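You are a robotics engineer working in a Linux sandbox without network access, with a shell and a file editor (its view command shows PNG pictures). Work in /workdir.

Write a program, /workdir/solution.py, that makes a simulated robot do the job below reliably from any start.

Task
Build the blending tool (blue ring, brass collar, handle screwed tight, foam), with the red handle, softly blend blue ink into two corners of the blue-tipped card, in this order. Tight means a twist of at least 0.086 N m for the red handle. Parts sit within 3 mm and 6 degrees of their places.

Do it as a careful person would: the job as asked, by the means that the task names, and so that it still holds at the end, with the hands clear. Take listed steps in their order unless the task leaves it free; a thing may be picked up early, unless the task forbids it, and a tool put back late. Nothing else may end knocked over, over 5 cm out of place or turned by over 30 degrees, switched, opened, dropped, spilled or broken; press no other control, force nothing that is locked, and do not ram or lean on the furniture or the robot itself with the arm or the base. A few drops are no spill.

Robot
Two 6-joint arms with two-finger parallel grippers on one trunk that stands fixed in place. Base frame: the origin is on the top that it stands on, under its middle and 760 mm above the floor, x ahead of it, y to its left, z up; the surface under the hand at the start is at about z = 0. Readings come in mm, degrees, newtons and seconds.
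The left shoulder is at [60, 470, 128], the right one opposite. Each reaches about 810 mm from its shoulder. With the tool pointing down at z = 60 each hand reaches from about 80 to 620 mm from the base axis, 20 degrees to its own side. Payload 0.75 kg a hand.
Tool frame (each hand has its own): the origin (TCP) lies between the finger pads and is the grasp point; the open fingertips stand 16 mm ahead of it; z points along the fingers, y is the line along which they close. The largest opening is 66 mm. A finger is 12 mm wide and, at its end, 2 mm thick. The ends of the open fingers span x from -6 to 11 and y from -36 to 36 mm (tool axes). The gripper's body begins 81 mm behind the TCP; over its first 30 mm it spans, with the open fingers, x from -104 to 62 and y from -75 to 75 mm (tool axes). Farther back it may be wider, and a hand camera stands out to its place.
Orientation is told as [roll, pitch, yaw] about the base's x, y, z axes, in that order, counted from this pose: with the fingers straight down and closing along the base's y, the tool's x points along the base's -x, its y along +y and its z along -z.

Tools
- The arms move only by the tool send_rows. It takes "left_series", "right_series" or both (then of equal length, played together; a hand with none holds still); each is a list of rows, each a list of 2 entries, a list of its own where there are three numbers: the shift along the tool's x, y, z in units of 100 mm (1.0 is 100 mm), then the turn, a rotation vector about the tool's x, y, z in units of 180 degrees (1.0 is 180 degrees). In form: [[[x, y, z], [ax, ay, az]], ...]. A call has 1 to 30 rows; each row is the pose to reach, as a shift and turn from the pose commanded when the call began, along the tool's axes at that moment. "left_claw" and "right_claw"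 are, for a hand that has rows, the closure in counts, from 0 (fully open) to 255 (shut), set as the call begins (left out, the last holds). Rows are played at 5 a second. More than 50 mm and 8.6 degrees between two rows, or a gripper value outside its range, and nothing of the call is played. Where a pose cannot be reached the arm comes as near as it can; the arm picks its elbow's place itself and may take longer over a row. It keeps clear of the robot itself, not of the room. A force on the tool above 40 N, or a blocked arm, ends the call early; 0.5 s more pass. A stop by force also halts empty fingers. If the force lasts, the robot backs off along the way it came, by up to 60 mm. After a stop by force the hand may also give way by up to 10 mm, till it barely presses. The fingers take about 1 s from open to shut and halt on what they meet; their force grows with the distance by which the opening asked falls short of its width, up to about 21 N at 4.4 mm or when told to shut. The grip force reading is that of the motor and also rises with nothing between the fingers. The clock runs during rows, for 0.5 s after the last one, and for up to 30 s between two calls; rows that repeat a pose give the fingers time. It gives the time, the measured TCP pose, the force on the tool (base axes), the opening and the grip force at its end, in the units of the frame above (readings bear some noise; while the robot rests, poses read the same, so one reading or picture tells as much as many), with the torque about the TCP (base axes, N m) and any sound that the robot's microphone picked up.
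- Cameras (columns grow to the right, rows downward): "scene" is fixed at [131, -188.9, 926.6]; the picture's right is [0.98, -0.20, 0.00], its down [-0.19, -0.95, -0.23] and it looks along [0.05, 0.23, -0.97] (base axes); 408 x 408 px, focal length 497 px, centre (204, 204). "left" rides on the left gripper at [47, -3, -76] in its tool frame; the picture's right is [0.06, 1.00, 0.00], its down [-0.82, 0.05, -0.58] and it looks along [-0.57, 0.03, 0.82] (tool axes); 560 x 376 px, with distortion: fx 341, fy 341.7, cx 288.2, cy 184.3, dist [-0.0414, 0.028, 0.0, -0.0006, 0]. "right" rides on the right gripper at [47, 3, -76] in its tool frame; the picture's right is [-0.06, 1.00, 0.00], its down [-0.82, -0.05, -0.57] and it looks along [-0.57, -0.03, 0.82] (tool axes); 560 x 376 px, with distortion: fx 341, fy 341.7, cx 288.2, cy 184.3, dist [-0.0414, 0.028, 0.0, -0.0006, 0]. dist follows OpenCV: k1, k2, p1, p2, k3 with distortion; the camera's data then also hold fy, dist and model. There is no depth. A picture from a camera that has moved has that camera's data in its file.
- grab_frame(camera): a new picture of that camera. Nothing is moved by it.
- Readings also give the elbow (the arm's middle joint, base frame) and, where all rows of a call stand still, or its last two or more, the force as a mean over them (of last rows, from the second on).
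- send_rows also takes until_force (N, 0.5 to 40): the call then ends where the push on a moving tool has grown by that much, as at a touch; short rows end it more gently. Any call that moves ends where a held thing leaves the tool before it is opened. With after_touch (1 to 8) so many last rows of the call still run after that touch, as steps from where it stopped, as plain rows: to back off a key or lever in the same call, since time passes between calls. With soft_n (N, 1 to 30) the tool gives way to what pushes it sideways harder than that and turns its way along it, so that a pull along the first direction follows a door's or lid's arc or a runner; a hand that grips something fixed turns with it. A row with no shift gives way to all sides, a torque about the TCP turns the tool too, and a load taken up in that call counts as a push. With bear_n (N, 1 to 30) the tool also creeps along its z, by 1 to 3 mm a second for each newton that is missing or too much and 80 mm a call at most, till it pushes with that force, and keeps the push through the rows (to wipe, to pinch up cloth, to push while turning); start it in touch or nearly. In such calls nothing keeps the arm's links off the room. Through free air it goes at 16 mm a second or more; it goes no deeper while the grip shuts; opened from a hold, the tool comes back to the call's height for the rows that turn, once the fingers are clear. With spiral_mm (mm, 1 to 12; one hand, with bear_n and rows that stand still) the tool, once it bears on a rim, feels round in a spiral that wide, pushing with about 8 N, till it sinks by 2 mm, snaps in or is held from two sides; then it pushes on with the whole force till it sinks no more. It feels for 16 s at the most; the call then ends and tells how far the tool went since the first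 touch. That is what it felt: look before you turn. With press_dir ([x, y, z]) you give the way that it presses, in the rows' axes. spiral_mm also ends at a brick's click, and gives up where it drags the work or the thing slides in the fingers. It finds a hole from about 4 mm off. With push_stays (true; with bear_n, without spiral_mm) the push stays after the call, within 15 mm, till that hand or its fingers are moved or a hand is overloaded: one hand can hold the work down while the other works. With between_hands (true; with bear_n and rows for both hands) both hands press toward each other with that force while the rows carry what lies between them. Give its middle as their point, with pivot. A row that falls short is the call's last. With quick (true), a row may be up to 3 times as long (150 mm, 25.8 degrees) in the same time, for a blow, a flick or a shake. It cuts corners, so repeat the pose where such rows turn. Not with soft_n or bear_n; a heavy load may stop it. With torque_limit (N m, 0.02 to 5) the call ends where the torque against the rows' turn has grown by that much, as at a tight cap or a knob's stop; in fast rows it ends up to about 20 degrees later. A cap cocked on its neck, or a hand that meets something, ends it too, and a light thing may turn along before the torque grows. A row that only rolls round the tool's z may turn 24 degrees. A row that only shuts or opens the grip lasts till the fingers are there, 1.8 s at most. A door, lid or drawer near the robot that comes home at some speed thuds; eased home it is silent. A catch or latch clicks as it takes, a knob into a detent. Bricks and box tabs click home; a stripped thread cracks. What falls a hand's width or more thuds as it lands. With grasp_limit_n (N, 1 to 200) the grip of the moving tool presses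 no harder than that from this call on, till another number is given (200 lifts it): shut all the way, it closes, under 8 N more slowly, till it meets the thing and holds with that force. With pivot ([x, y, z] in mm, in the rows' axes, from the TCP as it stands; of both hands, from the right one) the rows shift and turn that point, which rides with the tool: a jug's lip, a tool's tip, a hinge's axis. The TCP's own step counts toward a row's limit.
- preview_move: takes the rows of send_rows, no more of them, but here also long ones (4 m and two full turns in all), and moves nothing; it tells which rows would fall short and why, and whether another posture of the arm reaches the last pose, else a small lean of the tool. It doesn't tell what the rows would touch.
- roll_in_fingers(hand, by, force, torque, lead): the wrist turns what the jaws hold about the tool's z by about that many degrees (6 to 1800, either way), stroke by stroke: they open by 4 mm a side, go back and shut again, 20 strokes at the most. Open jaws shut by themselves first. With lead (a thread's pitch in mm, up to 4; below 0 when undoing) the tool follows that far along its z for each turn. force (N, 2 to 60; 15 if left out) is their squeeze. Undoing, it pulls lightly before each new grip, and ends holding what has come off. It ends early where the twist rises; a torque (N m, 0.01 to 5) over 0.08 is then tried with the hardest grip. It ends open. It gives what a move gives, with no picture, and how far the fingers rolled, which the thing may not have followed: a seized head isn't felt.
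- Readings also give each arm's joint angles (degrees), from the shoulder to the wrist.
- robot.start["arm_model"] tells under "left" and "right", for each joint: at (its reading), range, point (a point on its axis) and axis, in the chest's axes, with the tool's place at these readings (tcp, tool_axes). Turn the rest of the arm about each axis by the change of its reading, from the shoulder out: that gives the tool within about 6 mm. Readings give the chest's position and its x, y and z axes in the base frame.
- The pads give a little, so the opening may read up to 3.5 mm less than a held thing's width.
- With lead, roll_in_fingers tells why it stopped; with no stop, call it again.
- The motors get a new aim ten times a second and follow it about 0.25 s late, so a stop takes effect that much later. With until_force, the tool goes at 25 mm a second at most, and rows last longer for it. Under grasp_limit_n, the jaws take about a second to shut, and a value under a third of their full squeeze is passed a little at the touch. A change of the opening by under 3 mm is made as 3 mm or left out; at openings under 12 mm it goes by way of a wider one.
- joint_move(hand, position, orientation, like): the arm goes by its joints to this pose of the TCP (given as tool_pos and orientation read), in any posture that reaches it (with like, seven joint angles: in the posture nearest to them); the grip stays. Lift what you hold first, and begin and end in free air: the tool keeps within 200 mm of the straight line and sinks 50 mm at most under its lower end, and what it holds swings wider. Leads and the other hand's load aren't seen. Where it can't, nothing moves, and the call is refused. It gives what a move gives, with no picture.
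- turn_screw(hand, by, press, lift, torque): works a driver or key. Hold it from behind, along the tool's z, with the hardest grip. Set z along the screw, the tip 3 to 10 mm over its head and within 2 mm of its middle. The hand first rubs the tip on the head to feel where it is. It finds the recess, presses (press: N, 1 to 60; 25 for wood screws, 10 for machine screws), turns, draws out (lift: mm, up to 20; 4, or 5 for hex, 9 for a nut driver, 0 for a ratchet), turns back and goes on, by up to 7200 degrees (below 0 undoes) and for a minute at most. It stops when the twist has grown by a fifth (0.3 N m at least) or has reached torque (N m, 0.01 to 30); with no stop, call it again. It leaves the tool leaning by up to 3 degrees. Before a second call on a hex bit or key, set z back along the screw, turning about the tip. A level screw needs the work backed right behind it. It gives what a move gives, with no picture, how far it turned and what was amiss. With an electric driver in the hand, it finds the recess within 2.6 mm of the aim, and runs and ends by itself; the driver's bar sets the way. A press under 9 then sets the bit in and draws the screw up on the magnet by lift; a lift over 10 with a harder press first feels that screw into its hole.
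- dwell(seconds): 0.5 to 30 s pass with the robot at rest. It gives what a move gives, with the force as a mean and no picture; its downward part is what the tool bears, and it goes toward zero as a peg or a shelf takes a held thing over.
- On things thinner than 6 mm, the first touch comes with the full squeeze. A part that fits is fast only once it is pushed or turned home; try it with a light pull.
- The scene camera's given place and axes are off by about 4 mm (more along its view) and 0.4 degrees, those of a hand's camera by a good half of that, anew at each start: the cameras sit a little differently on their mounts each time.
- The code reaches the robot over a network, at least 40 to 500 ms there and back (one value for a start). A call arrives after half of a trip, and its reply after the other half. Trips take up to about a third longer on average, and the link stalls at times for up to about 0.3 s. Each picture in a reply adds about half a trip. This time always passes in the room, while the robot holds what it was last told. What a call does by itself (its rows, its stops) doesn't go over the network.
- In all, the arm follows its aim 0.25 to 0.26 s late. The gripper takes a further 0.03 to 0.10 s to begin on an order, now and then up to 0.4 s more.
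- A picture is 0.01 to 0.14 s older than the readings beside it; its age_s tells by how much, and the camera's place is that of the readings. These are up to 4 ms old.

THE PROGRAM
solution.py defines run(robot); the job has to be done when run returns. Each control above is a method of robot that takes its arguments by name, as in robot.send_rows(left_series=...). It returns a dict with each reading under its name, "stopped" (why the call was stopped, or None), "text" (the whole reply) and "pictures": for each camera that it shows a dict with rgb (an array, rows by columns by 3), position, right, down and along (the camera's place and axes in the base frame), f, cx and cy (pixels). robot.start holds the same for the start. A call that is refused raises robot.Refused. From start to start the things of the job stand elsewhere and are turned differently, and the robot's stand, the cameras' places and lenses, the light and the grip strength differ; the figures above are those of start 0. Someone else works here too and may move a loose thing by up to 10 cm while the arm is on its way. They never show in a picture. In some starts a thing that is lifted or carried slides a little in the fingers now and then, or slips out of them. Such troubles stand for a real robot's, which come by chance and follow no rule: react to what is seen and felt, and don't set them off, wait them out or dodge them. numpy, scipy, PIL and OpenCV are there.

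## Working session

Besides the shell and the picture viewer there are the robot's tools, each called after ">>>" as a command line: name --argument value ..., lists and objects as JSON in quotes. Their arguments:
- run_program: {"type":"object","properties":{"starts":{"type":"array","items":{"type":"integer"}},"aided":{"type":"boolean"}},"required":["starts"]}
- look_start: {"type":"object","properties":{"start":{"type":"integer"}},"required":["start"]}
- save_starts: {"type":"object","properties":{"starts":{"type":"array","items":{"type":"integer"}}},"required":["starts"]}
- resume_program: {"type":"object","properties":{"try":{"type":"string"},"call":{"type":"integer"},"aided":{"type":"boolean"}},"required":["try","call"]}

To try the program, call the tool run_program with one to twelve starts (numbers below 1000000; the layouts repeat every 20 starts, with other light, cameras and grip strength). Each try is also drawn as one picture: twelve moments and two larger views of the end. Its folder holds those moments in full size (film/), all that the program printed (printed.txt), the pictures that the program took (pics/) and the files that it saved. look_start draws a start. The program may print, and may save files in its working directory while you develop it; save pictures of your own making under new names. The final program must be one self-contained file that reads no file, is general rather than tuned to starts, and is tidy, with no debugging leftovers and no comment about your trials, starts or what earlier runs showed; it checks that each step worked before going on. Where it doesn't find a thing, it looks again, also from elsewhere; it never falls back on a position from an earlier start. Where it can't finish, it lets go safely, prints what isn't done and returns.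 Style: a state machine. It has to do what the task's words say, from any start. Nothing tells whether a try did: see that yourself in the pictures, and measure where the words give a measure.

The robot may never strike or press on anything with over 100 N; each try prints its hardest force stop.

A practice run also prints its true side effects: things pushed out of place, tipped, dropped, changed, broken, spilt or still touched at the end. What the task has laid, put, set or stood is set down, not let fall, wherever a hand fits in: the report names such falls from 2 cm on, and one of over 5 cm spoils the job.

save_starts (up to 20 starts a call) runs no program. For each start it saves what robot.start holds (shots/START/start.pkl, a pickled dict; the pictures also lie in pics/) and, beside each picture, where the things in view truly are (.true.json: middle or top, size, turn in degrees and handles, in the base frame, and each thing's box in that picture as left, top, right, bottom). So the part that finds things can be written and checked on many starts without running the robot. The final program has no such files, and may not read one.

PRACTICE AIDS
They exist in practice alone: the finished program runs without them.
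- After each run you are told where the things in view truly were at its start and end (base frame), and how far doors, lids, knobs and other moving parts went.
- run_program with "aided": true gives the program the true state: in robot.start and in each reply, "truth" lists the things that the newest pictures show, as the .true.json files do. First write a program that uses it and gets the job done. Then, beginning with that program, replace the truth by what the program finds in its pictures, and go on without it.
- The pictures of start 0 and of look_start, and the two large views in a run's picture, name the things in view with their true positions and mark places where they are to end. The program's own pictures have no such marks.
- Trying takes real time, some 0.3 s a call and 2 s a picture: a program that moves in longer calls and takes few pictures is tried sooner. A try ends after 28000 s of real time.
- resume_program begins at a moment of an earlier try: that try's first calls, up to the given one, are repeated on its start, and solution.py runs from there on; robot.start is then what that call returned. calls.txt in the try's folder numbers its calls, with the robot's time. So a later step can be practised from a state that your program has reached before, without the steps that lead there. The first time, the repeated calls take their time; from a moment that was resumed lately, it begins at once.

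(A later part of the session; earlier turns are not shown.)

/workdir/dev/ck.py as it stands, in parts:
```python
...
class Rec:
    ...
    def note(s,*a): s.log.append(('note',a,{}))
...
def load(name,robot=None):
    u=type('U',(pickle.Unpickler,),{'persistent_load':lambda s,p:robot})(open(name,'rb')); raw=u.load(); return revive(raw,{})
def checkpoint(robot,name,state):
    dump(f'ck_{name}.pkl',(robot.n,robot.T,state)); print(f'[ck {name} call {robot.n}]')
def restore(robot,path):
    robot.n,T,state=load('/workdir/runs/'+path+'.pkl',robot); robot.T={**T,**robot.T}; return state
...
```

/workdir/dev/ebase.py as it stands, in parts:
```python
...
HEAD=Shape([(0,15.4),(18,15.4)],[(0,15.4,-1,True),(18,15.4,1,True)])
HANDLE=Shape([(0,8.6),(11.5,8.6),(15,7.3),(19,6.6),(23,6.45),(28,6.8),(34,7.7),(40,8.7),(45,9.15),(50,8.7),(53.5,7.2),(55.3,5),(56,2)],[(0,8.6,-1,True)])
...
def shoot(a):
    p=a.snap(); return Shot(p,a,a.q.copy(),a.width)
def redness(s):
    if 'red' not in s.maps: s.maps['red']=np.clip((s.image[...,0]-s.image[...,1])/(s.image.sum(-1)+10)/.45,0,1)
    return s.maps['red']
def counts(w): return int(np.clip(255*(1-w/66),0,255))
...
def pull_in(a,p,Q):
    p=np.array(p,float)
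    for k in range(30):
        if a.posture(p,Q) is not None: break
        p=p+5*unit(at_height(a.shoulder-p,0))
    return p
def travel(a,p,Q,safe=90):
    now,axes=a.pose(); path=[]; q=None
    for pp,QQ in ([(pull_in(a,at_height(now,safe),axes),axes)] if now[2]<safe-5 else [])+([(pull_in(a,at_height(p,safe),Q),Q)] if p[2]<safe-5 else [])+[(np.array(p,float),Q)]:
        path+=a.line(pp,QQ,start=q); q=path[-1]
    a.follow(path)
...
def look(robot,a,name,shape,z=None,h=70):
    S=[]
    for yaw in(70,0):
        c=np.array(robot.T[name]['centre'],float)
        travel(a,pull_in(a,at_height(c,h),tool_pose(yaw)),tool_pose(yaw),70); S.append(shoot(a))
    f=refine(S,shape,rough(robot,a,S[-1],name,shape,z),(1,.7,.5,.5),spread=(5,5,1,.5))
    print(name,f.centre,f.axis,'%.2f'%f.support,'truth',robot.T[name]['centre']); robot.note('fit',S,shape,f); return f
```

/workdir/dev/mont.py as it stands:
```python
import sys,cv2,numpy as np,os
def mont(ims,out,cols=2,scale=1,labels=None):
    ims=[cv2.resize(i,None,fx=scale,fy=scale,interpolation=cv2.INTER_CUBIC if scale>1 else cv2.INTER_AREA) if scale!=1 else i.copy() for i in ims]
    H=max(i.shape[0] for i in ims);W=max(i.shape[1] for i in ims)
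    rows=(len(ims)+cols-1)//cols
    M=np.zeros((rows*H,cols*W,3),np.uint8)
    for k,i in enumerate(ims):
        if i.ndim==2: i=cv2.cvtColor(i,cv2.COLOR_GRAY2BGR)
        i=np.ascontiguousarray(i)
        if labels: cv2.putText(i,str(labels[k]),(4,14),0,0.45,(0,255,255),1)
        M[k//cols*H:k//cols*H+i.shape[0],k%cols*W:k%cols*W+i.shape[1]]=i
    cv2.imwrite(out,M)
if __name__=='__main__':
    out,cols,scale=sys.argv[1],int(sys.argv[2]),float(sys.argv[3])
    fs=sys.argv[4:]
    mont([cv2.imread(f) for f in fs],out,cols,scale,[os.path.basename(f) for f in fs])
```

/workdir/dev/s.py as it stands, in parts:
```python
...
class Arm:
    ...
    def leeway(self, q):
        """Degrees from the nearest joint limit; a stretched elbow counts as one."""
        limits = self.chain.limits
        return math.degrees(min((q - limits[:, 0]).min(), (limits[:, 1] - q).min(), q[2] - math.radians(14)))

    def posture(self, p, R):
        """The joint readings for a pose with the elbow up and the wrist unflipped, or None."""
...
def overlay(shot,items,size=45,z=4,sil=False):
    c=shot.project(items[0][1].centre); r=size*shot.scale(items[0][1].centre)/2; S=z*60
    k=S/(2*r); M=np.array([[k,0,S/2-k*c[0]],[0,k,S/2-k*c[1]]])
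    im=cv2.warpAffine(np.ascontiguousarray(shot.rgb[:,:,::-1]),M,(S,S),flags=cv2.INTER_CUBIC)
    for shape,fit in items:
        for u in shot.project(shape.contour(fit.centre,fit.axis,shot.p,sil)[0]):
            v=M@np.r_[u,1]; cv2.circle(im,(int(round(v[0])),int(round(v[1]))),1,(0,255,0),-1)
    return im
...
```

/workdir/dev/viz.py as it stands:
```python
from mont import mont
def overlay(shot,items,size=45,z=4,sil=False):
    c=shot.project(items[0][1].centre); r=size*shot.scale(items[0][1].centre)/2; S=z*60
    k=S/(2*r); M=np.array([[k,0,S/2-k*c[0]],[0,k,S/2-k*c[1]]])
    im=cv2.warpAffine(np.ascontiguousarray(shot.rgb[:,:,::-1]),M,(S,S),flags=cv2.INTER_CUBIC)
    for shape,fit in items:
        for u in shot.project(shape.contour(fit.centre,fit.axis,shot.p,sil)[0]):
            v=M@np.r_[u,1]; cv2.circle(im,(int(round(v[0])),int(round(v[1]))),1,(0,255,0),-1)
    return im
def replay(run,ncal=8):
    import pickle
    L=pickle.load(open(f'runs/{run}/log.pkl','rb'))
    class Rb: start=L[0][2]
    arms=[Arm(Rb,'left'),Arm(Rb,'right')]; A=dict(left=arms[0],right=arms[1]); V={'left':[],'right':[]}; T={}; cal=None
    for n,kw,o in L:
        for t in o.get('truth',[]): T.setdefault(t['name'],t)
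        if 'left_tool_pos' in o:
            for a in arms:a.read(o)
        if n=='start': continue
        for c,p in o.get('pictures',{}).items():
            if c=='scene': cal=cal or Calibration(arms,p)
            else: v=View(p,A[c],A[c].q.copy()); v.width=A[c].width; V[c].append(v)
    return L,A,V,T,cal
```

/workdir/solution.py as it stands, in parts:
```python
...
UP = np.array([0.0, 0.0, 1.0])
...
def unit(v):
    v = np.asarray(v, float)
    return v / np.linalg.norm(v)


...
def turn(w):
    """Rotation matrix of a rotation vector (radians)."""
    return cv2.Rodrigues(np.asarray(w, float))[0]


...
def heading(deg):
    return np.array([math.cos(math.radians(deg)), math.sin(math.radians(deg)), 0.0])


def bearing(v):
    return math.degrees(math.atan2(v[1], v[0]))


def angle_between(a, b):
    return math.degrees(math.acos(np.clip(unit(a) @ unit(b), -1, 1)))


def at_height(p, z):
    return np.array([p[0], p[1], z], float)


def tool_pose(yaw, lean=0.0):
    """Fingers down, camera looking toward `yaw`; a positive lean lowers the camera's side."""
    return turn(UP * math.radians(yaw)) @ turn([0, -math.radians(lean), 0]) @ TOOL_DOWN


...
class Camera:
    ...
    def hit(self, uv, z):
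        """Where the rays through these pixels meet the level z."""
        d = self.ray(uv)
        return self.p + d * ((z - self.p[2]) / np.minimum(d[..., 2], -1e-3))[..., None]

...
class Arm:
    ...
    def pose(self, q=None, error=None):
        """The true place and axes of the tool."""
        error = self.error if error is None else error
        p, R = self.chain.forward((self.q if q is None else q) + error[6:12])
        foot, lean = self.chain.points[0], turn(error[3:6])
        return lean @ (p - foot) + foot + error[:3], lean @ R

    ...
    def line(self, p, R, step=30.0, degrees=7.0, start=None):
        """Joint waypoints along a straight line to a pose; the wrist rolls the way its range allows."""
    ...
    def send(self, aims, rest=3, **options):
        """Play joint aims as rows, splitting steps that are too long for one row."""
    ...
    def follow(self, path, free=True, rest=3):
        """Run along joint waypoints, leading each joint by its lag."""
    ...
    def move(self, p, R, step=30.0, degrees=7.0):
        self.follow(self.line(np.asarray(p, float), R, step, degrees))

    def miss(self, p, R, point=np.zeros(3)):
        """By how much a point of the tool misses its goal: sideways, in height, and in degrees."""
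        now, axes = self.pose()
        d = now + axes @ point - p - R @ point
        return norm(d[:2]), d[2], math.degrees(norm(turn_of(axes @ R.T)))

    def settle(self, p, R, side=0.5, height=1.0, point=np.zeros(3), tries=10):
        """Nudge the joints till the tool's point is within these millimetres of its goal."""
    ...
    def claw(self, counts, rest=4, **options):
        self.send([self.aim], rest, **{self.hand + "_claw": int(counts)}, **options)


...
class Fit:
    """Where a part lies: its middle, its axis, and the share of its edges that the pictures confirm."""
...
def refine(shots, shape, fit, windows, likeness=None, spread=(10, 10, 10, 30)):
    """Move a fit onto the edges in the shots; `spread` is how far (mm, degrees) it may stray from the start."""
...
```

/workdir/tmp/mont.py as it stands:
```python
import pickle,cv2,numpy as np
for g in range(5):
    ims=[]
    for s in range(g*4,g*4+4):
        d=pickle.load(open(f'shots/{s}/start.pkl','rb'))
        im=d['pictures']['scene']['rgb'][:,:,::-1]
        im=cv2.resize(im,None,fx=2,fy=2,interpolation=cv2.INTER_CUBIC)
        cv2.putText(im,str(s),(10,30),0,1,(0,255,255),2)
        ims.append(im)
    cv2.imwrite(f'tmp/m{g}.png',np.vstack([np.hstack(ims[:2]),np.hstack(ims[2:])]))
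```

```bash
cd /workdir
cat >> dev/ebase.py <<'E'
def down_to(a,p,Q,tol=.8,pt=np.zeros(3)):
    a.move(p,Q,step=5)
    for k in range(3):
        if a.miss(p,Q,pt)[1]<tol: break
        a.move(p,Q,step=5)
def look_handle(robot,a,h=80):
    S=[]
    for yaw in(70,0):
        c=np.array(robot.T['red handle']['centre'],float)
        travel(a,pull_in(a,at_height(c,h),tool_pose(yaw)),tool_pose(yaw),70); S.append(shoot(a))
    s=S[-1]; m=redness(s)>.6; n,lab,st,ce=cv2.connectedComponentsWithStats(m.astype(np.uint8)); k=1+np.argmax(st[1:,4])
    P=s.hit(np.argwhere(lab==k)[:,::-1],9); mu=P.mean(0); ax=np.linalg.eigh(np.cov(P.T))[1][:,2]
    F=[refine(S,HANDLE,Fit(mu-28*ax*g,ax*g),W,redness) for g in(1,-1)]; f=max(F,key=lambda f:f.support)
    f2=refine(S,HANDLE,f,(1,.7,.5,.5))
    print('handle',f.centre,f.axis,[x.support for x in F],f2.centre,f2.axis,f2.support); robot.note('fit',S,HANDLE,f); return f
def in_hand(robot,a,shape,loc,ax,like=None,spread=(3,3,3,6),w=W):
    s=shoot(a); tp,tR=s.tool
    g=refine([s],shape,Fit(tp+tR@loc,tR@ax),w,like,spread); robot.note('fit',[s],shape,g)
    l2,a2=tR.T@(g.centre-tp),tR.T@g.axis; print('in hand',loc,l2,ax,a2,'%.2f'%g.support); return l2,a2
E
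cat > dev/e5.py <<'E'
def main(robot):
    L,R,cal=restore(robot,'007_start0/ck_bras')
    f=look_handle(robot,R); al=30
    Q=tool_pose(bearing(f.axis),-al); g=f.centre+43*f.axis
    p=g-Q@[3,0,9.5]; p[2]=max(p[2],16.5); R.claw(counts(34))
    travel(R,p+[0,0,25],Q,80); R.settle(p+[0,0,25],Q,.7,1.5); shoot(R); down_to(R,p,Q); print('at',np.array(R.miss(p,Q)))
    R.claw(255,6); print('grip',R.width); tp,tR=R.pose(); loc,ax=tR.T@(f.centre-tp),tR.T@f.axis
    R.move(p+[0,0,70],Q); loc,ax=in_hand(robot,R,HANDLE,loc,ax,redness)
    Q=tool_pose(65,90-al); Q=turn(unit(np.cross(Q@ax,UP))*math.radians(angle_between(Q@ax,UP)))@Q
    spot=np.array([265,-40,0.]); goal=lambda z: at_height(spot,z)-Q@loc
    R.move(goal(60),Q); R.move(goal(15),Q,step=10); R.settle(goal(15),Q,1,1.5,loc); in_hand(robot,R,HANDLE,loc,ax,redness)
    for z in(6,2,0,-1.5):
        R.follow(R.line(goal(z),Q,3),free=False); print(z,np.array(R.miss(goal(z),Q,loc)),R.reply['right_ft_force'])
    shoot(R); robot.grab_frame(camera='scene'); R.claw(counts(40),5); shoot(R)
    p=R.pose()[0]; R.move(p-35*Q[:,2],Q,step=10); shoot(R); R.move(p-45*Q[:,2]+[0,0,60],Q)
    print(robot.T['red handle'])
    S=[]
    for yaw in(70,0):
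        Q=tool_pose(yaw,20); R.move(at_height(spot,105)-20*heading(yaw),Q); S.append(shoot(R))
    f=refine(S,HANDLE,Fit(spot),W,redness,(10,10,1,2)); robot.note('fit',S,HANDLE,f); print(f.centre,f.axis,f.support)
    checkpoint(robot,'stand',(L,R,cal,f))
E
cat src/*.py dev/ck.py dev/ebase.py dev/e5.py > solution.py; python -c "import solution"
```

```text
(no output)
```

>>> resume_program --try "007_start0" --call 108 --aided true

```text
start 0: the program crashed; ended at 194 s after 16 calls; force stops 0; side effects: none; picture: runs/008_start0/film.png
truly, at the start (base frame, mm): wooden head middle [345.0, -118.0, 22.0], turned -4.0 degrees; blue ring middle [258.0, -61.0, 4.0], turned 131.0 degrees; brass collar middle [419.0, -17.0, 4.0], turned -79.0 degrees; fresh foam disc middle [260.0, -131.0, 12.0], turned -83.0 degrees; red handle middle [184.0, -60.0, 9.0], turned 156.0 degrees; white card with a blue corner middle [289.0, 177.0, 1.0], its own corners [[220.0, 231.0, 0.0], [219.0, 123.0, 0.0], [359.0, 122.0, 0.0], [359.0, 230.0, 0.0]], 100% lying open; blue foam pad middle [342.0, 99.0, 19.0], turned -84.0 degrees; blending tool for blue ink middle [303.0, 94.0, 13.0], turned -84.0 degrees; black ink pad lid middle [504.0, 35.0, 12.0], turned -106.0 degrees; black ink pad middle [504.0, 35.0, 8.0], turned -106.0 degrees; teal ink pad lid middle [500.0, 160.0, 12.0], turned -87.0 degrees; rubber stamp middle [505.0, -100.0, 12.0], turned -76.0 degrees; teal ink pad middle [500.0, 160.0, 8.0], turned -87.0 degrees; heat tool switch middle [355.0, -386.0, 55.0], turned to -12.0 degrees (shut -12.0, open 12.0); blending parts board middle [238.0, -161.0, 9.0], turned 97.0 degrees; craft heat tool middle [296.0, -385.0, 25.0], turned -90.0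 degrees
truly, at the end (base frame, mm): wooden head middle [347.0, -119.0, 22.0], turned -4.0 degrees; blue ring middle [347.0, -119.0, 23.0], turned 136.0 degrees; brass collar middle [347.0, -119.0, 31.0], turned -77.0 degrees; fresh foam disc middle [260.0, -131.0, 12.0], turned -83.0 degrees; red handle middle [184.0, -62.0, 72.0], turned 154.0 degrees; white card with a blue corner middle [289.0, 177.0, 1.0], its own corners [[220.0, 231.0, 0.0], [219.0, 123.0, 0.0], [359.0, 122.0, 0.0], [359.0, 230.0, 0.0]], 100% lying open; blending parts board middle [238.0, -161.0, 9.0], turned 97.0 degrees; blending tool for blue ink middle [303.0, 94.0, 13.0], turned -84.0 degrees; blue foam pad middle [342.0, 99.0, 19.0], turned -84.0 degrees; ink roller middle [267.0, -270.0, 7.0], turned -90.0 degrees; rubber roller middle [335.0, -270.0, 16.0], turned to 1.8 degrees (shut 0.0, open 360.0); blank white card middle [275.0, 525.0, 1.0], its own corners [[203.0, 575.0, 0.0], [208.0, 467.0, 0.0], [348.0, 475.0, 0.0], [342.0, 583.0, 0.0]], 100% lying open; blue ink pad lid middle [343.0, 385.0, 7.0], turned -49.0 degrees; white gift tag blank middle [435.0, 530.0, 1.0], its own corners [[396.0, 561.0, 0.0], [390.0, 508.0, 0.0], [475.0, 499.0, 0.0], [480.0, 552.0, 0.0]], 100% lying open; blue ink pad middle [267.0, 321.0, 8.0], turned -44.0 degrees; rubber stamp middle [505.0, -100.0, 12.0], turned -76.0 degrees
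truly, parts that move: heat tool switch turns from -12 (shut) to 12 (open) degrees: -12 at the start, -12 to -12 on the way, -12 at the end; rubber roller turns from 0 (shut) to 360 (open) degrees: 1.8 at the start, 1.8 to 1.8 on the way, 1.8 at the end
handle [175.22 -77.8    6.98] [0.43 0.9  0.05] [np.float64(0.5166906079968161), np.float64(0.8841943446635407)] [175.   -77.82   8.38] [0.43 0.9  0.02] 0.8991849024019388
at [ 0.81 -0.39  0.29]
grip 17.5
in hand [39.62  0.62 33.52] [39.91 -0.28 34.04] [-0.84 -0.   -0.54] [-0.86 -0.02 -0.51] 0.72
Traceback (most recent call last):
  File "solution.py", line 748, in run
    try: main(robot)
         ~~~~^^^^^^^
  File "solution.py", line 819, in main
    R.move(goal(60),Q); R.move(goal(15),Q,step=10); R.settle(goal(15),Q,1,1.5,loc); in_hand(robot,R,HANDLE,loc,ax,redness)
    ~~~~~~^^^^^^^^^^^^
  File "solution.py", line 307, in move
    self.follow(self.line(np.asarray(p, float), R, step, degrees))
                ~~~~~~~~~^^^^^^^^^^^^^^^^^^^^^^^^^^^^^^^^^^^^^^^^
  File "solution.py", line 250, in line
    raise Trouble(f"the {self.hand} hand cannot reach {np.round(p)}")
<run_path>.Trouble: the right hand cannot reach [260. -48. 112.]
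```

```bash
cd /workdir && cat src/*.py dev/ck.py dev/ebase.py dev/viz.py > dev/s.py && cat > tmp/a14.py <<'E'
import sys; sys.path.insert(0,'dev')
from s import *
n,T,(L,R,cal)=load('runs/007_start0/ck_bras.pkl')
for lean,z in((60,50),(-48,40)):
  for p in([265,-40],[200,-60],[350,-60],[350,-180],[180,-200],[420,-150]):
    o=[]
    for yaw in range(-180,180,30):
        q=R.posture(np.r_[p,z],tool_pose(yaw,lean))
        o.append('     -      ' if q is None else '%3d/%4d/%3d'%(R.leeway(q),np.degrees(q[3]),np.degrees(q[4])))
    print(lean,p,' '.join(o))
E
python tmp/a14.py
```

```text
60 [265, -40]   9/  43/116      -            -            -            -        25/ -53/ 95  39/ -70/ 69  36/-103/ 44      -        35/ 112/ 40  42/  74/ 63  29/  54/ 89
60 [200, -60]  20/  42/105      -            -            -         5/ -36/120  28/ -49/ 97  40/ -66/ 74  33/ -95/ 51   7/-153/ 35  23/ 128/ 39  41/  82/ 59  38/  58/ 81
60 [350, -60]      -            -            -            -         6/ -49/119  26/ -58/ 88  40/ -77/ 60  32/-117/ 36  10/ 158/ 28  45/  95/ 46  34/  66/ 72  19/  51/100
60 [350, -180]   4/  29/121      -            -         6/ -32/119  27/ -47/ 98  38/ -63/ 76  32/ -91/ 55  11/-145/ 38  18/ 136/ 39  37/  86/ 57  41/  59/ 78  25/  43/100
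60 [180, -200]  23/  33/ 97  13/  18/109      -         6/ -15/111  18/ -31/101  24/ -46/ 87  24/ -66/ 71  19/ -98/ 56      -        16/ 111/ 52  27/  72/ 67  28/  50/ 82
60 [420, -150]      -            -            -            -        20/ -51/102  35/ -65/ 75  40/ -93/ 50  12/-150/ 31  29/ 125/ 35  43/  80/ 57  31/  58/ 83  15/  45/110
-48 [265, -40]  42/ -59/ 62  51/ -81/ 35  17/-157/ 11  53/  88/ 29  44/  61/ 56  32/  46/ 81  19/  34/106      -            -            -        13/ -34/112  29/ -45/ 87
-48 [200, -60]  45/ -56/ 66  53/ -79/ 41  40/-134/ 18  45/ 105/ 25  52/  69/ 50  41/  49/ 73  30/  35/ 95  11/  22/114      -            -        16/ -29/109  34/ -41/ 88
-48 [350, -60]  41/ -63/ 54  50/ -88/ 26  48/ 126/ 11  47/  74/ 38  36/  54/ 65  23/  42/ 92      -            -            -            -        13/ -38/109  29/ -49/ 81
-48 [350, -180]  50/ -77/ 45  39/-125/ 21  40/ 116/ 23  52/  72/ 47  45/  51/ 70  34/  36/ 91  16/  23/109   5/   7/120   5/ -11/120  17/ -26/108  35/ -40/ 89  46/ -55/ 68
-48 [180, -200]  39/ -60/ 61  24/ -88/ 43  14/-160/ 21  20/  98/ 36  34/  65/ 56  50/  45/ 73  38/  29/ 87  27/  15/ 98  23/   1/102  25/ -13/100  34/ -27/ 91  48/ -42/ 77
-48 [420, -150]  48/ -74/ 42  54/-119/ 15  53/  96/ 23  45/  65/ 50  34/  48/ 76  20/  37/101      -            -            -         5/ -32/120  25/ -42/ 94  38/ -55/ 68
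```

```bash
cd /workdir && sed -i 's/Q=tool_pose(65,90-al)/Q=tool_pose(0,90-al)/' dev/e5.py && cat src/*.py dev/ck.py dev/ebase.py dev/e5.py > solution.py
```

```text
(no output)
```

>>> resume_program --try "007_start0" --call 108 --aided true

```text
start 0: the program crashed; ended at 196 s after 18 calls; force stops 0; side effects: none; picture: runs/009_start0/film.png
truly, at the start (base frame, mm): wooden head middle [345.0, -118.0, 22.0], turned -4.0 degrees; blue ring middle [258.0, -61.0, 4.0], turned 131.0 degrees; brass collar middle [419.0, -17.0, 4.0], turned -79.0 degrees; fresh foam disc middle [260.0, -131.0, 12.0], turned -83.0 degrees; red handle middle [184.0, -60.0, 9.0], turned 156.0 degrees; white card with a blue corner middle [289.0, 177.0, 1.0], its own corners [[220.0, 231.0, 0.0], [219.0, 123.0, 0.0], [359.0, 122.0, 0.0], [359.0, 230.0, 0.0]], 100% lying open; blue foam pad middle [342.0, 99.0, 19.0], turned -84.0 degrees; blending tool for blue ink middle [303.0, 94.0, 13.0], turned -84.0 degrees; black ink pad lid middle [504.0, 35.0, 12.0], turned -106.0 degrees; black ink pad middle [504.0, 35.0, 8.0], turned -106.0 degrees; teal ink pad lid middle [500.0, 160.0, 12.0], turned -87.0 degrees; rubber stamp middle [505.0, -100.0, 12.0], turned -76.0 degrees; teal ink pad middle [500.0, 160.0, 8.0], turned -87.0 degrees; heat tool switch middle [355.0, -386.0, 55.0], turned to -12.0 degrees (shut -12.0, open 12.0); blending parts board middle [238.0, -161.0, 9.0], turned 97.0 degrees; craft heat tool middle [296.0, -385.0, 25.0], turned -90.0 degrees
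truly, at the end (base frame, mm): wooden head middle [347.0, -119.0, 22.0], turned -4.0 degrees; blue ring middle [347.0, -119.0, 23.0], turned 136.0 degrees; brass collar middle [347.0, -119.0, 31.0], turned -77.0 degrees; fresh foam disc middle [260.0, -131.0, 12.0], turned -83.0 degrees; red handle middle [187.0, -23.0, 9.0], turned 152.0 degrees; white card with a blue corner middle [289.0, 177.0, 1.0], its own corners [[220.0, 231.0, 0.0], [219.0, 123.0, 0.0], [359.0, 122.0, 0.0], [359.0, 230.0, 0.0]], 100% lying open; blending parts board middle [238.0, -161.0, 9.0], turned 97.0 degrees; blending tool for blue ink middle [303.0, 94.0, 13.0], turned -84.0 degrees; blue foam pad middle [342.0, 99.0, 19.0], turned -84.0 degrees; ink roller middle [267.0, -270.0, 7.0], turned -90.0 degrees; rubber roller middle [335.0, -270.0, 16.0], turned to 1.8 degrees (shut 0.0, open 360.0); blank white card middle [275.0, 525.0, 1.0], its own corners [[203.0, 575.0, 0.0], [208.0, 467.0, 0.0], [348.0, 475.0, 0.0], [342.0, 583.0, 0.0]], 100% lying open; blue ink pad lid middle [343.0, 385.0, 7.0], turned -49.0 degrees; rubber stamp middle [505.0, -100.0, 12.0], turned -76.0 degrees; white gift tag blank middle [435.0, 530.0, 1.0], its own corners [[396.0, 561.0, 0.0], [390.0, 508.0, 0.0], [475.0, 499.0, 0.0], [480.0, 552.0, 0.0]], 100% lying open; black ink pad lid middle [504.0, 35.0, 12.0], turned -106.0 degrees
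truly, parts that move: heat tool switch turns from -12 (shut) to 12 (open) degrees: -12 at the start, -12 to -12 on the way, -12 at the end; rubber roller turns from 0 (shut) to 360 (open) degrees: 1.8 at the start, 1.8 to 1.8 on the way, 1.8 at the end
handle [175.3  -77.89   6.82] [0.43 0.9  0.04] [np.float64(0.5210632783132256), np.float64(0.8959817438567912)] [175.14 -77.88   7.95] [0.44 0.9  0.02] 0.9041525589740695
at [0.64 0.55 0.25]
grip 17.5
in hand [38.02 -0.31 33.53] [38.52 -1.09 34.4 ] [-0.85 -0.   -0.53] [-0.86  0.   -0.52] 0.74
Traceback (most recent call last):
  File "solution.py", line 748, in run
    try: main(robot)
         ~~~~^^^^^^^
  File "solution.py", line 819, in main
    R.move(goal(60),Q); R.move(goal(15),Q,step=10); R.settle(goal(15),Q,1,1.5,loc); in_hand(robot,R,HANDLE,loc,ax,redness)
    ~~~~~~^^^^^^^^^^^^
  File "solution.py", line 307, in move
    self.follow(self.line(np.asarray(p, float), R, step, degrees))
    ~~~~~~~~~~~^^^^^^^^^^^^^^^^^^^^^^^^^^^^^^^^^^^^^^^^^^^^^^^^^^^
  File "solution.py", line 294, in follow
    self.send(aims, rest)
    ~~~~~~~~~^^^^^^^^^^^^
  File "solution.py", line 282, in send
    raise Trouble(f"the {self.hand} hand was stopped: {self.reply['stopped']}")
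<run_path>.Trouble: the right hand was stopped: stopped in row 4 (right hand): the held thing left the tool; the commanded pose is now the measured one
```

```bash
cd /workdir && ls runs/009_start0/pics runs/009_start0/film; cat > tmp/a15.py <<'E'
import sys; sys.path.insert(0,'dev')
from s import *
G=load(sys.argv[1]+'/log.pkl')
ims=[overlay(s,[(kw[2],kw[3])],80,6,kw[2].outline[-1,0]>50) for n,kw,o in G if n=='note' and kw[0]=='fit' for s in kw[1]]
mont(ims[-int(sys.argv[2]):],'tmp/a.png',4)
for n,kw,o in G[-3:]:
    if n=='send_rows': print(len(kw['right_series']),o['right_tool_pos'],o['right_orientation'],o['right_width'],o['stopped'],o.get('sound'))
E
python tmp/a15.py runs/009_start0 4
```

```text
runs/009_start0/film:
00_167s.png
01_167s.png
02_176s.png
03_176s.png
04_176s.png
05_187s.png
06_187s.png
07_196s.png
08_196s.png
09_196s.png
10_196s.png
11_196s.png

runs/009_start0/pics:
136_right.json
136_right.png
138_right.json
138_right.png
140_right.json
140_right.png
151_right.json
151_right.png
155_right.json
155_right.png
20 [207.6, -52.5, 92.0] [-23.4, 20.4, 44.7] 0.0 stopped in row 4 (right hand): the held thing left the tool; the commanded pose is now the measured one None
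```

View /workdir/tmp/a.png

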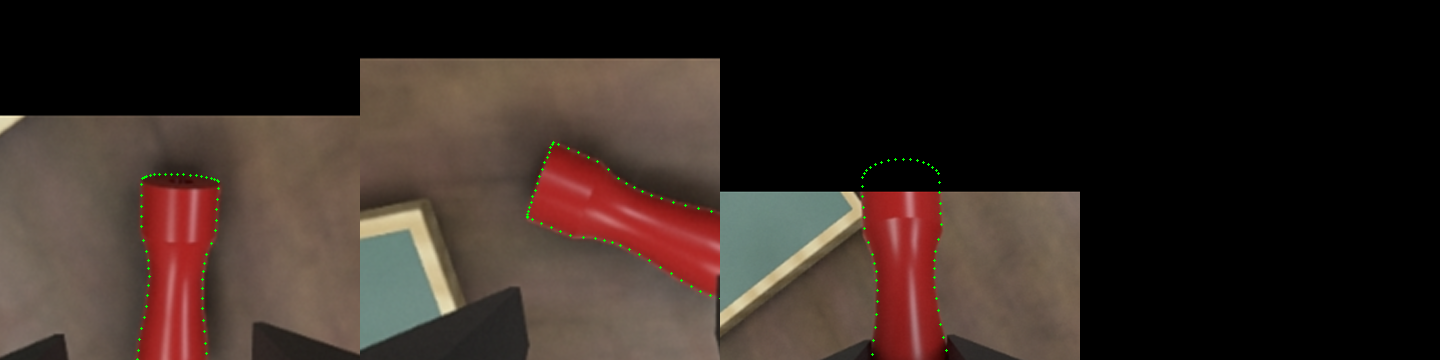

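```bash
cd /workdir && cat > dev/e5.py <<'E'
def main(robot):
    L,R,cal=restore(robot,'007_start0/ck_bras')
    for k in range(4):
      try:
        f=look_handle(robot,R); al=30
        Q=tool_pose(bearing(f.axis),-al); g=f.centre+43*f.axis
        p=g-Q@[3,0,9.5]; p[2]=16.; R.claw(counts(34))
        travel(R,p+[0,0,25],Q,80); R.settle(p+[0,0,25],Q,.7,1.5); shoot(R); down_to(R,p,Q); print('at',np.array(R.miss(p,Q)))
        R.claw(255,6); print('grip',R.width); tp,tR=R.pose(); loc,ax=tR.T@(f.centre-tp),tR.T@f.axis
        R.move(p+[0,0,50],Q); loc,ax=in_hand(robot,R,HANDLE,loc,ax,redness)
        Q=tool_pose(0,90-al); Q=turn(unit(np.cross(Q@ax,UP))*math.radians(angle_between(Q@ax,UP)))@Q
        spot=np.array([265,-40,0.]); goal=lambda z: at_height(spot,z)-Q@loc
        R.move(goal(40),Q); R.move(goal(15),Q,step=10); R.settle(goal(15),Q,1,1.5,loc); in_hand(robot,R,HANDLE,loc,ax,redness)
        break
      except Trouble as e: print(e); R.claw(0); travel(R,[260,-100,200],tool_pose(0)); shoot(R)
    for z in(6,2,0,-1.5):
        R.follow(R.line(goal(z),Q,3),free=False); print(z,np.array(R.miss(goal(z),Q,loc)),R.reply['right_ft_force'])
    shoot(R); robot.grab_frame(camera='scene'); R.claw(counts(40),5); shoot(R)
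    p=R.pose()[0]; R.move(p-35*Q[:,2],Q,step=10); shoot(R); R.move(p-45*Q[:,2]+[0,0,60],Q)
    print(robot.T['red handle'])
    S=[]
    for yaw in(70,0):
        Q=tool_pose(yaw,20); R.move(at_height(spot,105)-20*heading(yaw),Q); S.append(shoot(R))
    f=refine(S,HANDLE,Fit(spot),W,redness,(10,10,1,2)); robot.note('fit',S,HANDLE,f); print(f.centre,f.axis,f.support)
    checkpoint(robot,'stand',(L,R,cal,f))
E
cat src/*.py dev/ck.py dev/ebase.py dev/e5.py > solution.py
```

```text
(no output)
```

>>> resume_program --try "007_start0" --call 108 --aided true

```text
start 0: the program ran to its end; ended at 225 s after 38 calls; force stops 0; side effects: none; picture: runs/010_start0/film.png
truly, at the start (base frame, mm): wooden head middle [345.0, -118.0, 22.0], turned -4.0 degrees; blue ring middle [258.0, -61.0, 4.0], turned 131.0 degrees; brass collar middle [419.0, -17.0, 4.0], turned -79.0 degrees; fresh foam disc middle [260.0, -131.0, 12.0], turned -83.0 degrees; red handle middle [184.0, -60.0, 9.0], turned 156.0 degrees; white card with a blue corner middle [289.0, 177.0, 1.0], its own corners [[220.0, 231.0, 0.0], [219.0, 123.0, 0.0], [359.0, 122.0, 0.0], [359.0, 230.0, 0.0]], 100% lying open; blue foam pad middle [342.0, 99.0, 19.0], turned -84.0 degrees; blending tool for blue ink middle [303.0, 94.0, 13.0], turned -84.0 degrees; black ink pad lid middle [504.0, 35.0, 12.0], turned -106.0 degrees; black ink pad middle [504.0, 35.0, 8.0], turned -106.0 degrees; teal ink pad lid middle [500.0, 160.0, 12.0], turned -87.0 degrees; rubber stamp middle [505.0, -100.0, 12.0], turned -76.0 degrees; teal ink pad middle [500.0, 160.0, 8.0], turned -87.0 degrees; heat tool switch middle [355.0, -386.0, 55.0], turned to -12.0 degrees (shut -12.0, open 12.0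); blending parts board middle [238.0, -161.0, 9.0], turned 97.0 degrees; craft heat tool middle [296.0, -385.0, 25.0], turned -90.0 degrees
truly, at the end (base frame, mm): wooden head middle [347.0, -119.0, 22.0], turned -4.0 degrees; blue ring middle [347.0, -119.0, 23.0], turned 136.0 degrees; brass collar middle [347.0, -119.0, 31.0], turned -77.0 degrees; fresh foam disc middle [260.0, -131.0, 12.0], turned -83.0 degrees; red handle middle [260.0, -47.0, 28.0], turned 153.0 degrees; white card with a blue corner middle [289.0, 177.0, 1.0], its own corners [[220.0, 231.0, 0.0], [219.0, 123.0, 0.0], [359.0, 122.0, 0.0], [359.0, 230.0, 0.0]], 100% lying open; blending parts board middle [238.0, -161.0, 9.0], turned 97.0 degrees; blending tool for blue ink middle [303.0, 94.0, 13.0], turned -84.0 degrees; blue foam pad middle [342.0, 99.0, 19.0], turned -84.0 degrees; ink roller middle [267.0, -270.0, 7.0], turned -90.0 degrees; rubber roller middle [335.0, -270.0, 16.0], turned to 1.8 degrees (shut 0.0, open 360.0); rubber stamp middle [505.0, -100.0, 12.0], turned -76.0 degrees; blank white card middle [275.0, 525.0, 1.0], its own corners [[203.0, 575.0, 0.0], [208.0, 467.0, 0.0], [348.0, 475.0, 0.0], [342.0, 583.0, 0.0]], 100% lying open; black ink pad lid middle [504.0, 35.0, 12.0], turned -106.0 degrees; black ink pad middle [504.0, 35.0, 8.0], turned -106.0 degrees; blue ink pad lid middle [343.0, 385.0, 7.0], turned -49.0 degrees
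truly, parts that move: heat tool switch turns from -12 (shut) to 12 (open) degrees: -12 at the start, -12 to -12 on the way, -12 at the end; rubber roller turns from 0 (shut) to 360 (open) degrees: 1.8 at the start, 1.8 to 1.8 on the way, 1.8 at the end
handle [175.28 -77.88   6.97] [0.43 0.9  0.05] [np.float64(0.5109181046535299), np.float64(0.887869984708035)] [175.04 -77.87   8.3 ] [0.44 0.9  0.02] 0.9050807877949723
at [ 0.49 -0.69  0.23]
grip 17.5
in hand [39.79  0.71 32.17] [40.06  0.18 33.31] [-0.84  0.   -0.54] [-0.86 -0.03 -0.52] 0.71
in hand [40.06  0.18 33.31] [39.62  0.04 33.78] [-0.86 -0.03 -0.52] [-0.87 -0.02 -0.5 ] 0.69
6 [0.63 0.93 0.35] [-1.2, 2.2, 3.3]
2 [1.72 0.72 0.27] [-0.4, 3.1, 3.7]
0 [1.56 0.6  0.28] [0.1, -9.1, 2.1]
-1.5 [ 0.56 -0.03  0.1 ] [-0.5, -2.5, 2.0]
{'name': 'red handle', 'centre': [260.0, -47.0, 28.0], 'size': [19.0, 19.0, 56.0], 'yaw': 153.0, 'tilt': 0, 'foot_top_z': [0.0, 56.0]}
[264.03 -38.83  -0.36] [-0.01 -0.    1.  ] 0.8679952551294848
[ck stand call 146]
```

```bash
cd /workdir
cat > dev/e6.py <<'E'
def main(robot):
    L,R,cal,f=restore(robot,'010_start0/ck_stand')
    head=look(robot,R,'wooden head',HEAD,0,105)
    hc=head.centre+19*head.axis
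    q=R.posture(at_height(f.centre,100),tool_pose(0)); yaw=math.degrees(q[5])+150; Q=tool_pose(yaw); print('q5',np.degrees(R.posture(at_height(f.centre,100),Q)))
    R.claw(counts(36)); p=at_height(f.centre,38)
    travel(R,at_height(p,80),Q,100); R.settle(at_height(p,80),Q,.4,2); R.move(p,Q,step=10); R.settle(p,Q,.5,1.5); print(np.array(R.miss(p,Q)))
    R.claw(255,6); print('grip',R.width); tp,tR=R.pose(); loc,ax=tR.T@(at_height(f.centre,0)-tp),tR.T@UP
    R.move(at_height(p,100),Q); loc,ax=in_hand(robot,R,HANDLE,loc,ax,redness,(3,3,2,2))
    q=R.posture(at_height(hc,100),tool_pose(0)); yaw=math.degrees(q[5])+160; Q=tool_pose(yaw)
    goal=lambda z: at_height(hc,z)-Q@loc
    R.move(goal(60),Q); R.move(goal(45),Q,step=4); print(R.settle(goal(45),Q,.4,1,loc)); shoot(R)
    for z in(42,39,36):
        R.follow(R.line(goal(z),Q,3),free=False); m=R.miss(goal(z),Q,loc); print(z,np.array(m),R.reply['right_ft_force']); shoot(R)
        print({k:(robot.T[k]['centre'],robot.T[k]['yaw'],robot.T[k]['tilt']) for k in('red handle','wooden head')})
        if m[1]>3: break
    checkpoint(robot,'on',(L,R,cal,hc,loc))
    for k in range(7):
        R.send([R.aim+np.radians([0,0,0,0,0,45])],1); shoot(R); tp,tR=R.pose()
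        print(k,tp+tR@loc-at_height(hc,0),R.reply['right_ft_force'],R.reply['right_moment'][2],np.degrees(R.aim-R.q)[5].round(2),{k:(robot.T[k]['centre'],robot.T[k]['yaw'],robot.T[k]['tilt']) for k in('red handle','wooden head')},R.reply['text'].split('chest axes')[-1][60:])
E
cat src/*.py dev/ck.py dev/ebase.py dev/e6.py > solution.py
```

```text
(no output)
```

>>> resume_program --try "010_start0" --call 146 --aided true

```text
start 0: the program ran to its end; ended at 298 s after 53 calls; force stops 0; side effects: none; picture: runs/011_start0/film.png
truly, at the start (base frame, mm): wooden head middle [345.0, -118.0, 22.0], turned -4.0 degrees; blue ring middle [258.0, -61.0, 4.0], turned 131.0 degrees; brass collar middle [419.0, -17.0, 4.0], turned -79.0 degrees; fresh foam disc middle [260.0, -131.0, 12.0], turned -83.0 degrees; red handle middle [184.0, -60.0, 9.0], turned 156.0 degrees; white card with a blue corner middle [289.0, 177.0, 1.0], its own corners [[220.0, 231.0, 0.0], [219.0, 123.0, 0.0], [359.0, 122.0, 0.0], [359.0, 230.0, 0.0]], 100% lying open; blue foam pad middle [342.0, 99.0, 19.0], turned -84.0 degrees; blending tool for blue ink middle [303.0, 94.0, 13.0], turned -84.0 degrees; black ink pad lid middle [504.0, 35.0, 12.0], turned -106.0 degrees; black ink pad middle [504.0, 35.0, 8.0], turned -106.0 degrees; teal ink pad lid middle [500.0, 160.0, 12.0], turned -87.0 degrees; rubber stamp middle [505.0, -100.0, 12.0], turned -76.0 degrees; teal ink pad middle [500.0, 160.0, 8.0], turned -87.0 degrees; heat tool switch middle [355.0, -386.0, 55.0], turned to -12.0 degrees (shut -12.0, open 12.0); blending parts board middle [238.0, -161.0, 9.0], turned 97.0 degrees; craft heat tool middle [296.0, -385.0, 25.0], turned -90.0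 degrees
truly, at the end (base frame, mm): wooden head middle [342.0, -124.0, 22.0], turned -42.0 degrees; blue ring middle [341.0, -124.0, 24.0], turned 98.0 degrees; brass collar middle [342.0, -122.0, 32.0], turned -116.0 degrees; fresh foam disc middle [260.0, -131.0, 12.0], turned -83.0 degrees; red handle middle [342.0, -121.0, 67.0], turned -165.0 degrees; white card with a blue corner middle [289.0, 177.0, 1.0], its own corners [[220.0, 231.0, 0.0], [219.0, 123.0, 0.0], [359.0, 122.0, 0.0], [359.0, 230.0, 0.0]], 100% lying open; blending parts board middle [238.0, -161.0, 9.0], turned 97.0 degrees; rubber roller middle [335.0, -270.0, 16.0], turned to 1.8 degrees (shut 0.0, open 360.0); rubber stamp middle [505.0, -100.0, 12.0], turned -76.0 degrees; ink roller middle [267.0, -270.0, 7.0], turned -90.0 degrees; star stamp middle [505.0, -190.0, 12.0], turned -117.0 degrees; blending tool for blue ink middle [303.0, 94.0, 13.0], turned -84.0 degrees; blue foam pad middle [342.0, 99.0, 19.0], turned -84.0 degrees; flower stamp middle [505.0, -270.0, 12.0], turned -80.0 degrees; black ink pad lid middle [504.0, 35.0, 12.0], turned -106.0 degrees; black ink pad middle [504.0, 35.0, 8.0], turned -106.0 degrees
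truly, parts that move: heat tool switch turns from -12 (shut) to 12 (open) degrees: -12 at the start, -12 to -12 on the way, -12 at the end; rubber roller turns from 0 (shut) to 360 (open) degrees: 1.8 at the start, 1.8 to 1.8 on the way, 1.8 at the end
wooden head [ 347.7  -114.16   -0.3 ] [-0.01  0.13  0.99] 0.40 truth [347.0, -119.0, 22.0]
q5 [  64.13   24.87   79.11   -0.96   78.42 -149.96]
[ 0.33 -0.8   0.25]
grip 14.1
in hand [ 0.1  -0.14 37.61] [ 0.86 -1.46 37.71] [-0.  0. -1.] [-0.    0.01 -1.  ] 0.60
True
42 [0.75 1.97 0.27] [1.5, 0.4, 4.3]
{'red handle': ([343.0, -121.0, 72.0], 150.0, 1), 'wooden head': ([347.0, -119.0, 22.0], -4.0, 0)}
39 [1.31 3.61 0.44] [1.5, 0.8, 10.0]
{'red handle': ([344.0, -121.0, 71.0], 150.0, 0), 'wooden head': ([347.0, -119.0, 21.0], -4.0, 0)}
[ck on call 185]
0 [ 0.27 -0.27 42.91] [1.7, 2.0, 10.2] 0.0 0.55 {'red handle': ([344.0, -120.0, 71.0], 105.0, 1), 'wooden head': ([347.0, -119.0, 21.0], -5.0, 0)} 
1 [ 0.66 -0.21 42.96] [-2.6, -1.7, 6.2] 0.05 0.1 {'red handle': ([344.0, -120.0, 71.0], 60.0, 1), 'wooden head': ([347.0, -120.0, 21.0], -7.0, 0)} 
2 [ 0.2  -0.39 42.82] [-2.5, -3.7, 6.3] 0.02 -0.03 {'red handle': ([343.0, -120.0, 71.0], 15.0, 1), 'wooden head': ([347.0, -120.0, 21.0], -9.0, 1)} 
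3 [-0.57 -0.76 42.71] [-3.2, -3.1, 5.1] 0.03 0.4 {'red handle': ([343.0, -120.0, 71.0], -30.0, 3), 'wooden head': ([347.0, -120.0, 21.0], -10.0, 0)} 
4 [-0.55 -0.69 39.64] [-1.6, -2.0, 0.7] 0.02 0.44 {'red handle': ([344.0, -120.0, 68.0], -75.0, 5), 'wooden head': ([346.0, -120.0, 22.0], -10.0, 1)} 
5 [-1.59 -1.04 38.08] [3.7, 5.0, 6.4] 0.05 0.49 {'red handle': ([343.0, -121.0, 67.0], -120.0, 4), 'wooden head': ([344.0, -123.0, 22.0], -28.0, 4)} 
6 [-1.72 -1.   37.94] [1.4, 1.1, 5.1] 0.06 0.7 {'red handle': ([342.0, -121.0, 67.0], -165.0, 3), 'wooden head': ([342.0, -124.0, 22.0], -42.0, 3)}
```

```bash
cd /workdir && ls runs/011_start0/pics/*.png | tr '\n' ' '; python dev/mont.py tmp/a.png 3 1 $(ls runs/011_start0/pics/*.png | sed -n '1p;2p;3p;4p;6p;13p')
```

```text
runs/011_start0/pics/180_right.png runs/011_start0/pics/182_right.png runs/011_start0/pics/184_right.png runs/011_start0/pics/211_right.png runs/011_start0/pics/219_right.png runs/011_start0/pics/221_right.png runs/011_start0/pics/223_right.png runs/011_start0/pics/225_right.png runs/011_start0/pics/227_right.png runs/011_start0/pics/229_right.png runs/011_start0/pics/231_right.png runs/011_start0/pics/233_right.png runs/011_start0/pics/236_right.png runs/011_start0/pics/238_right.png 
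```

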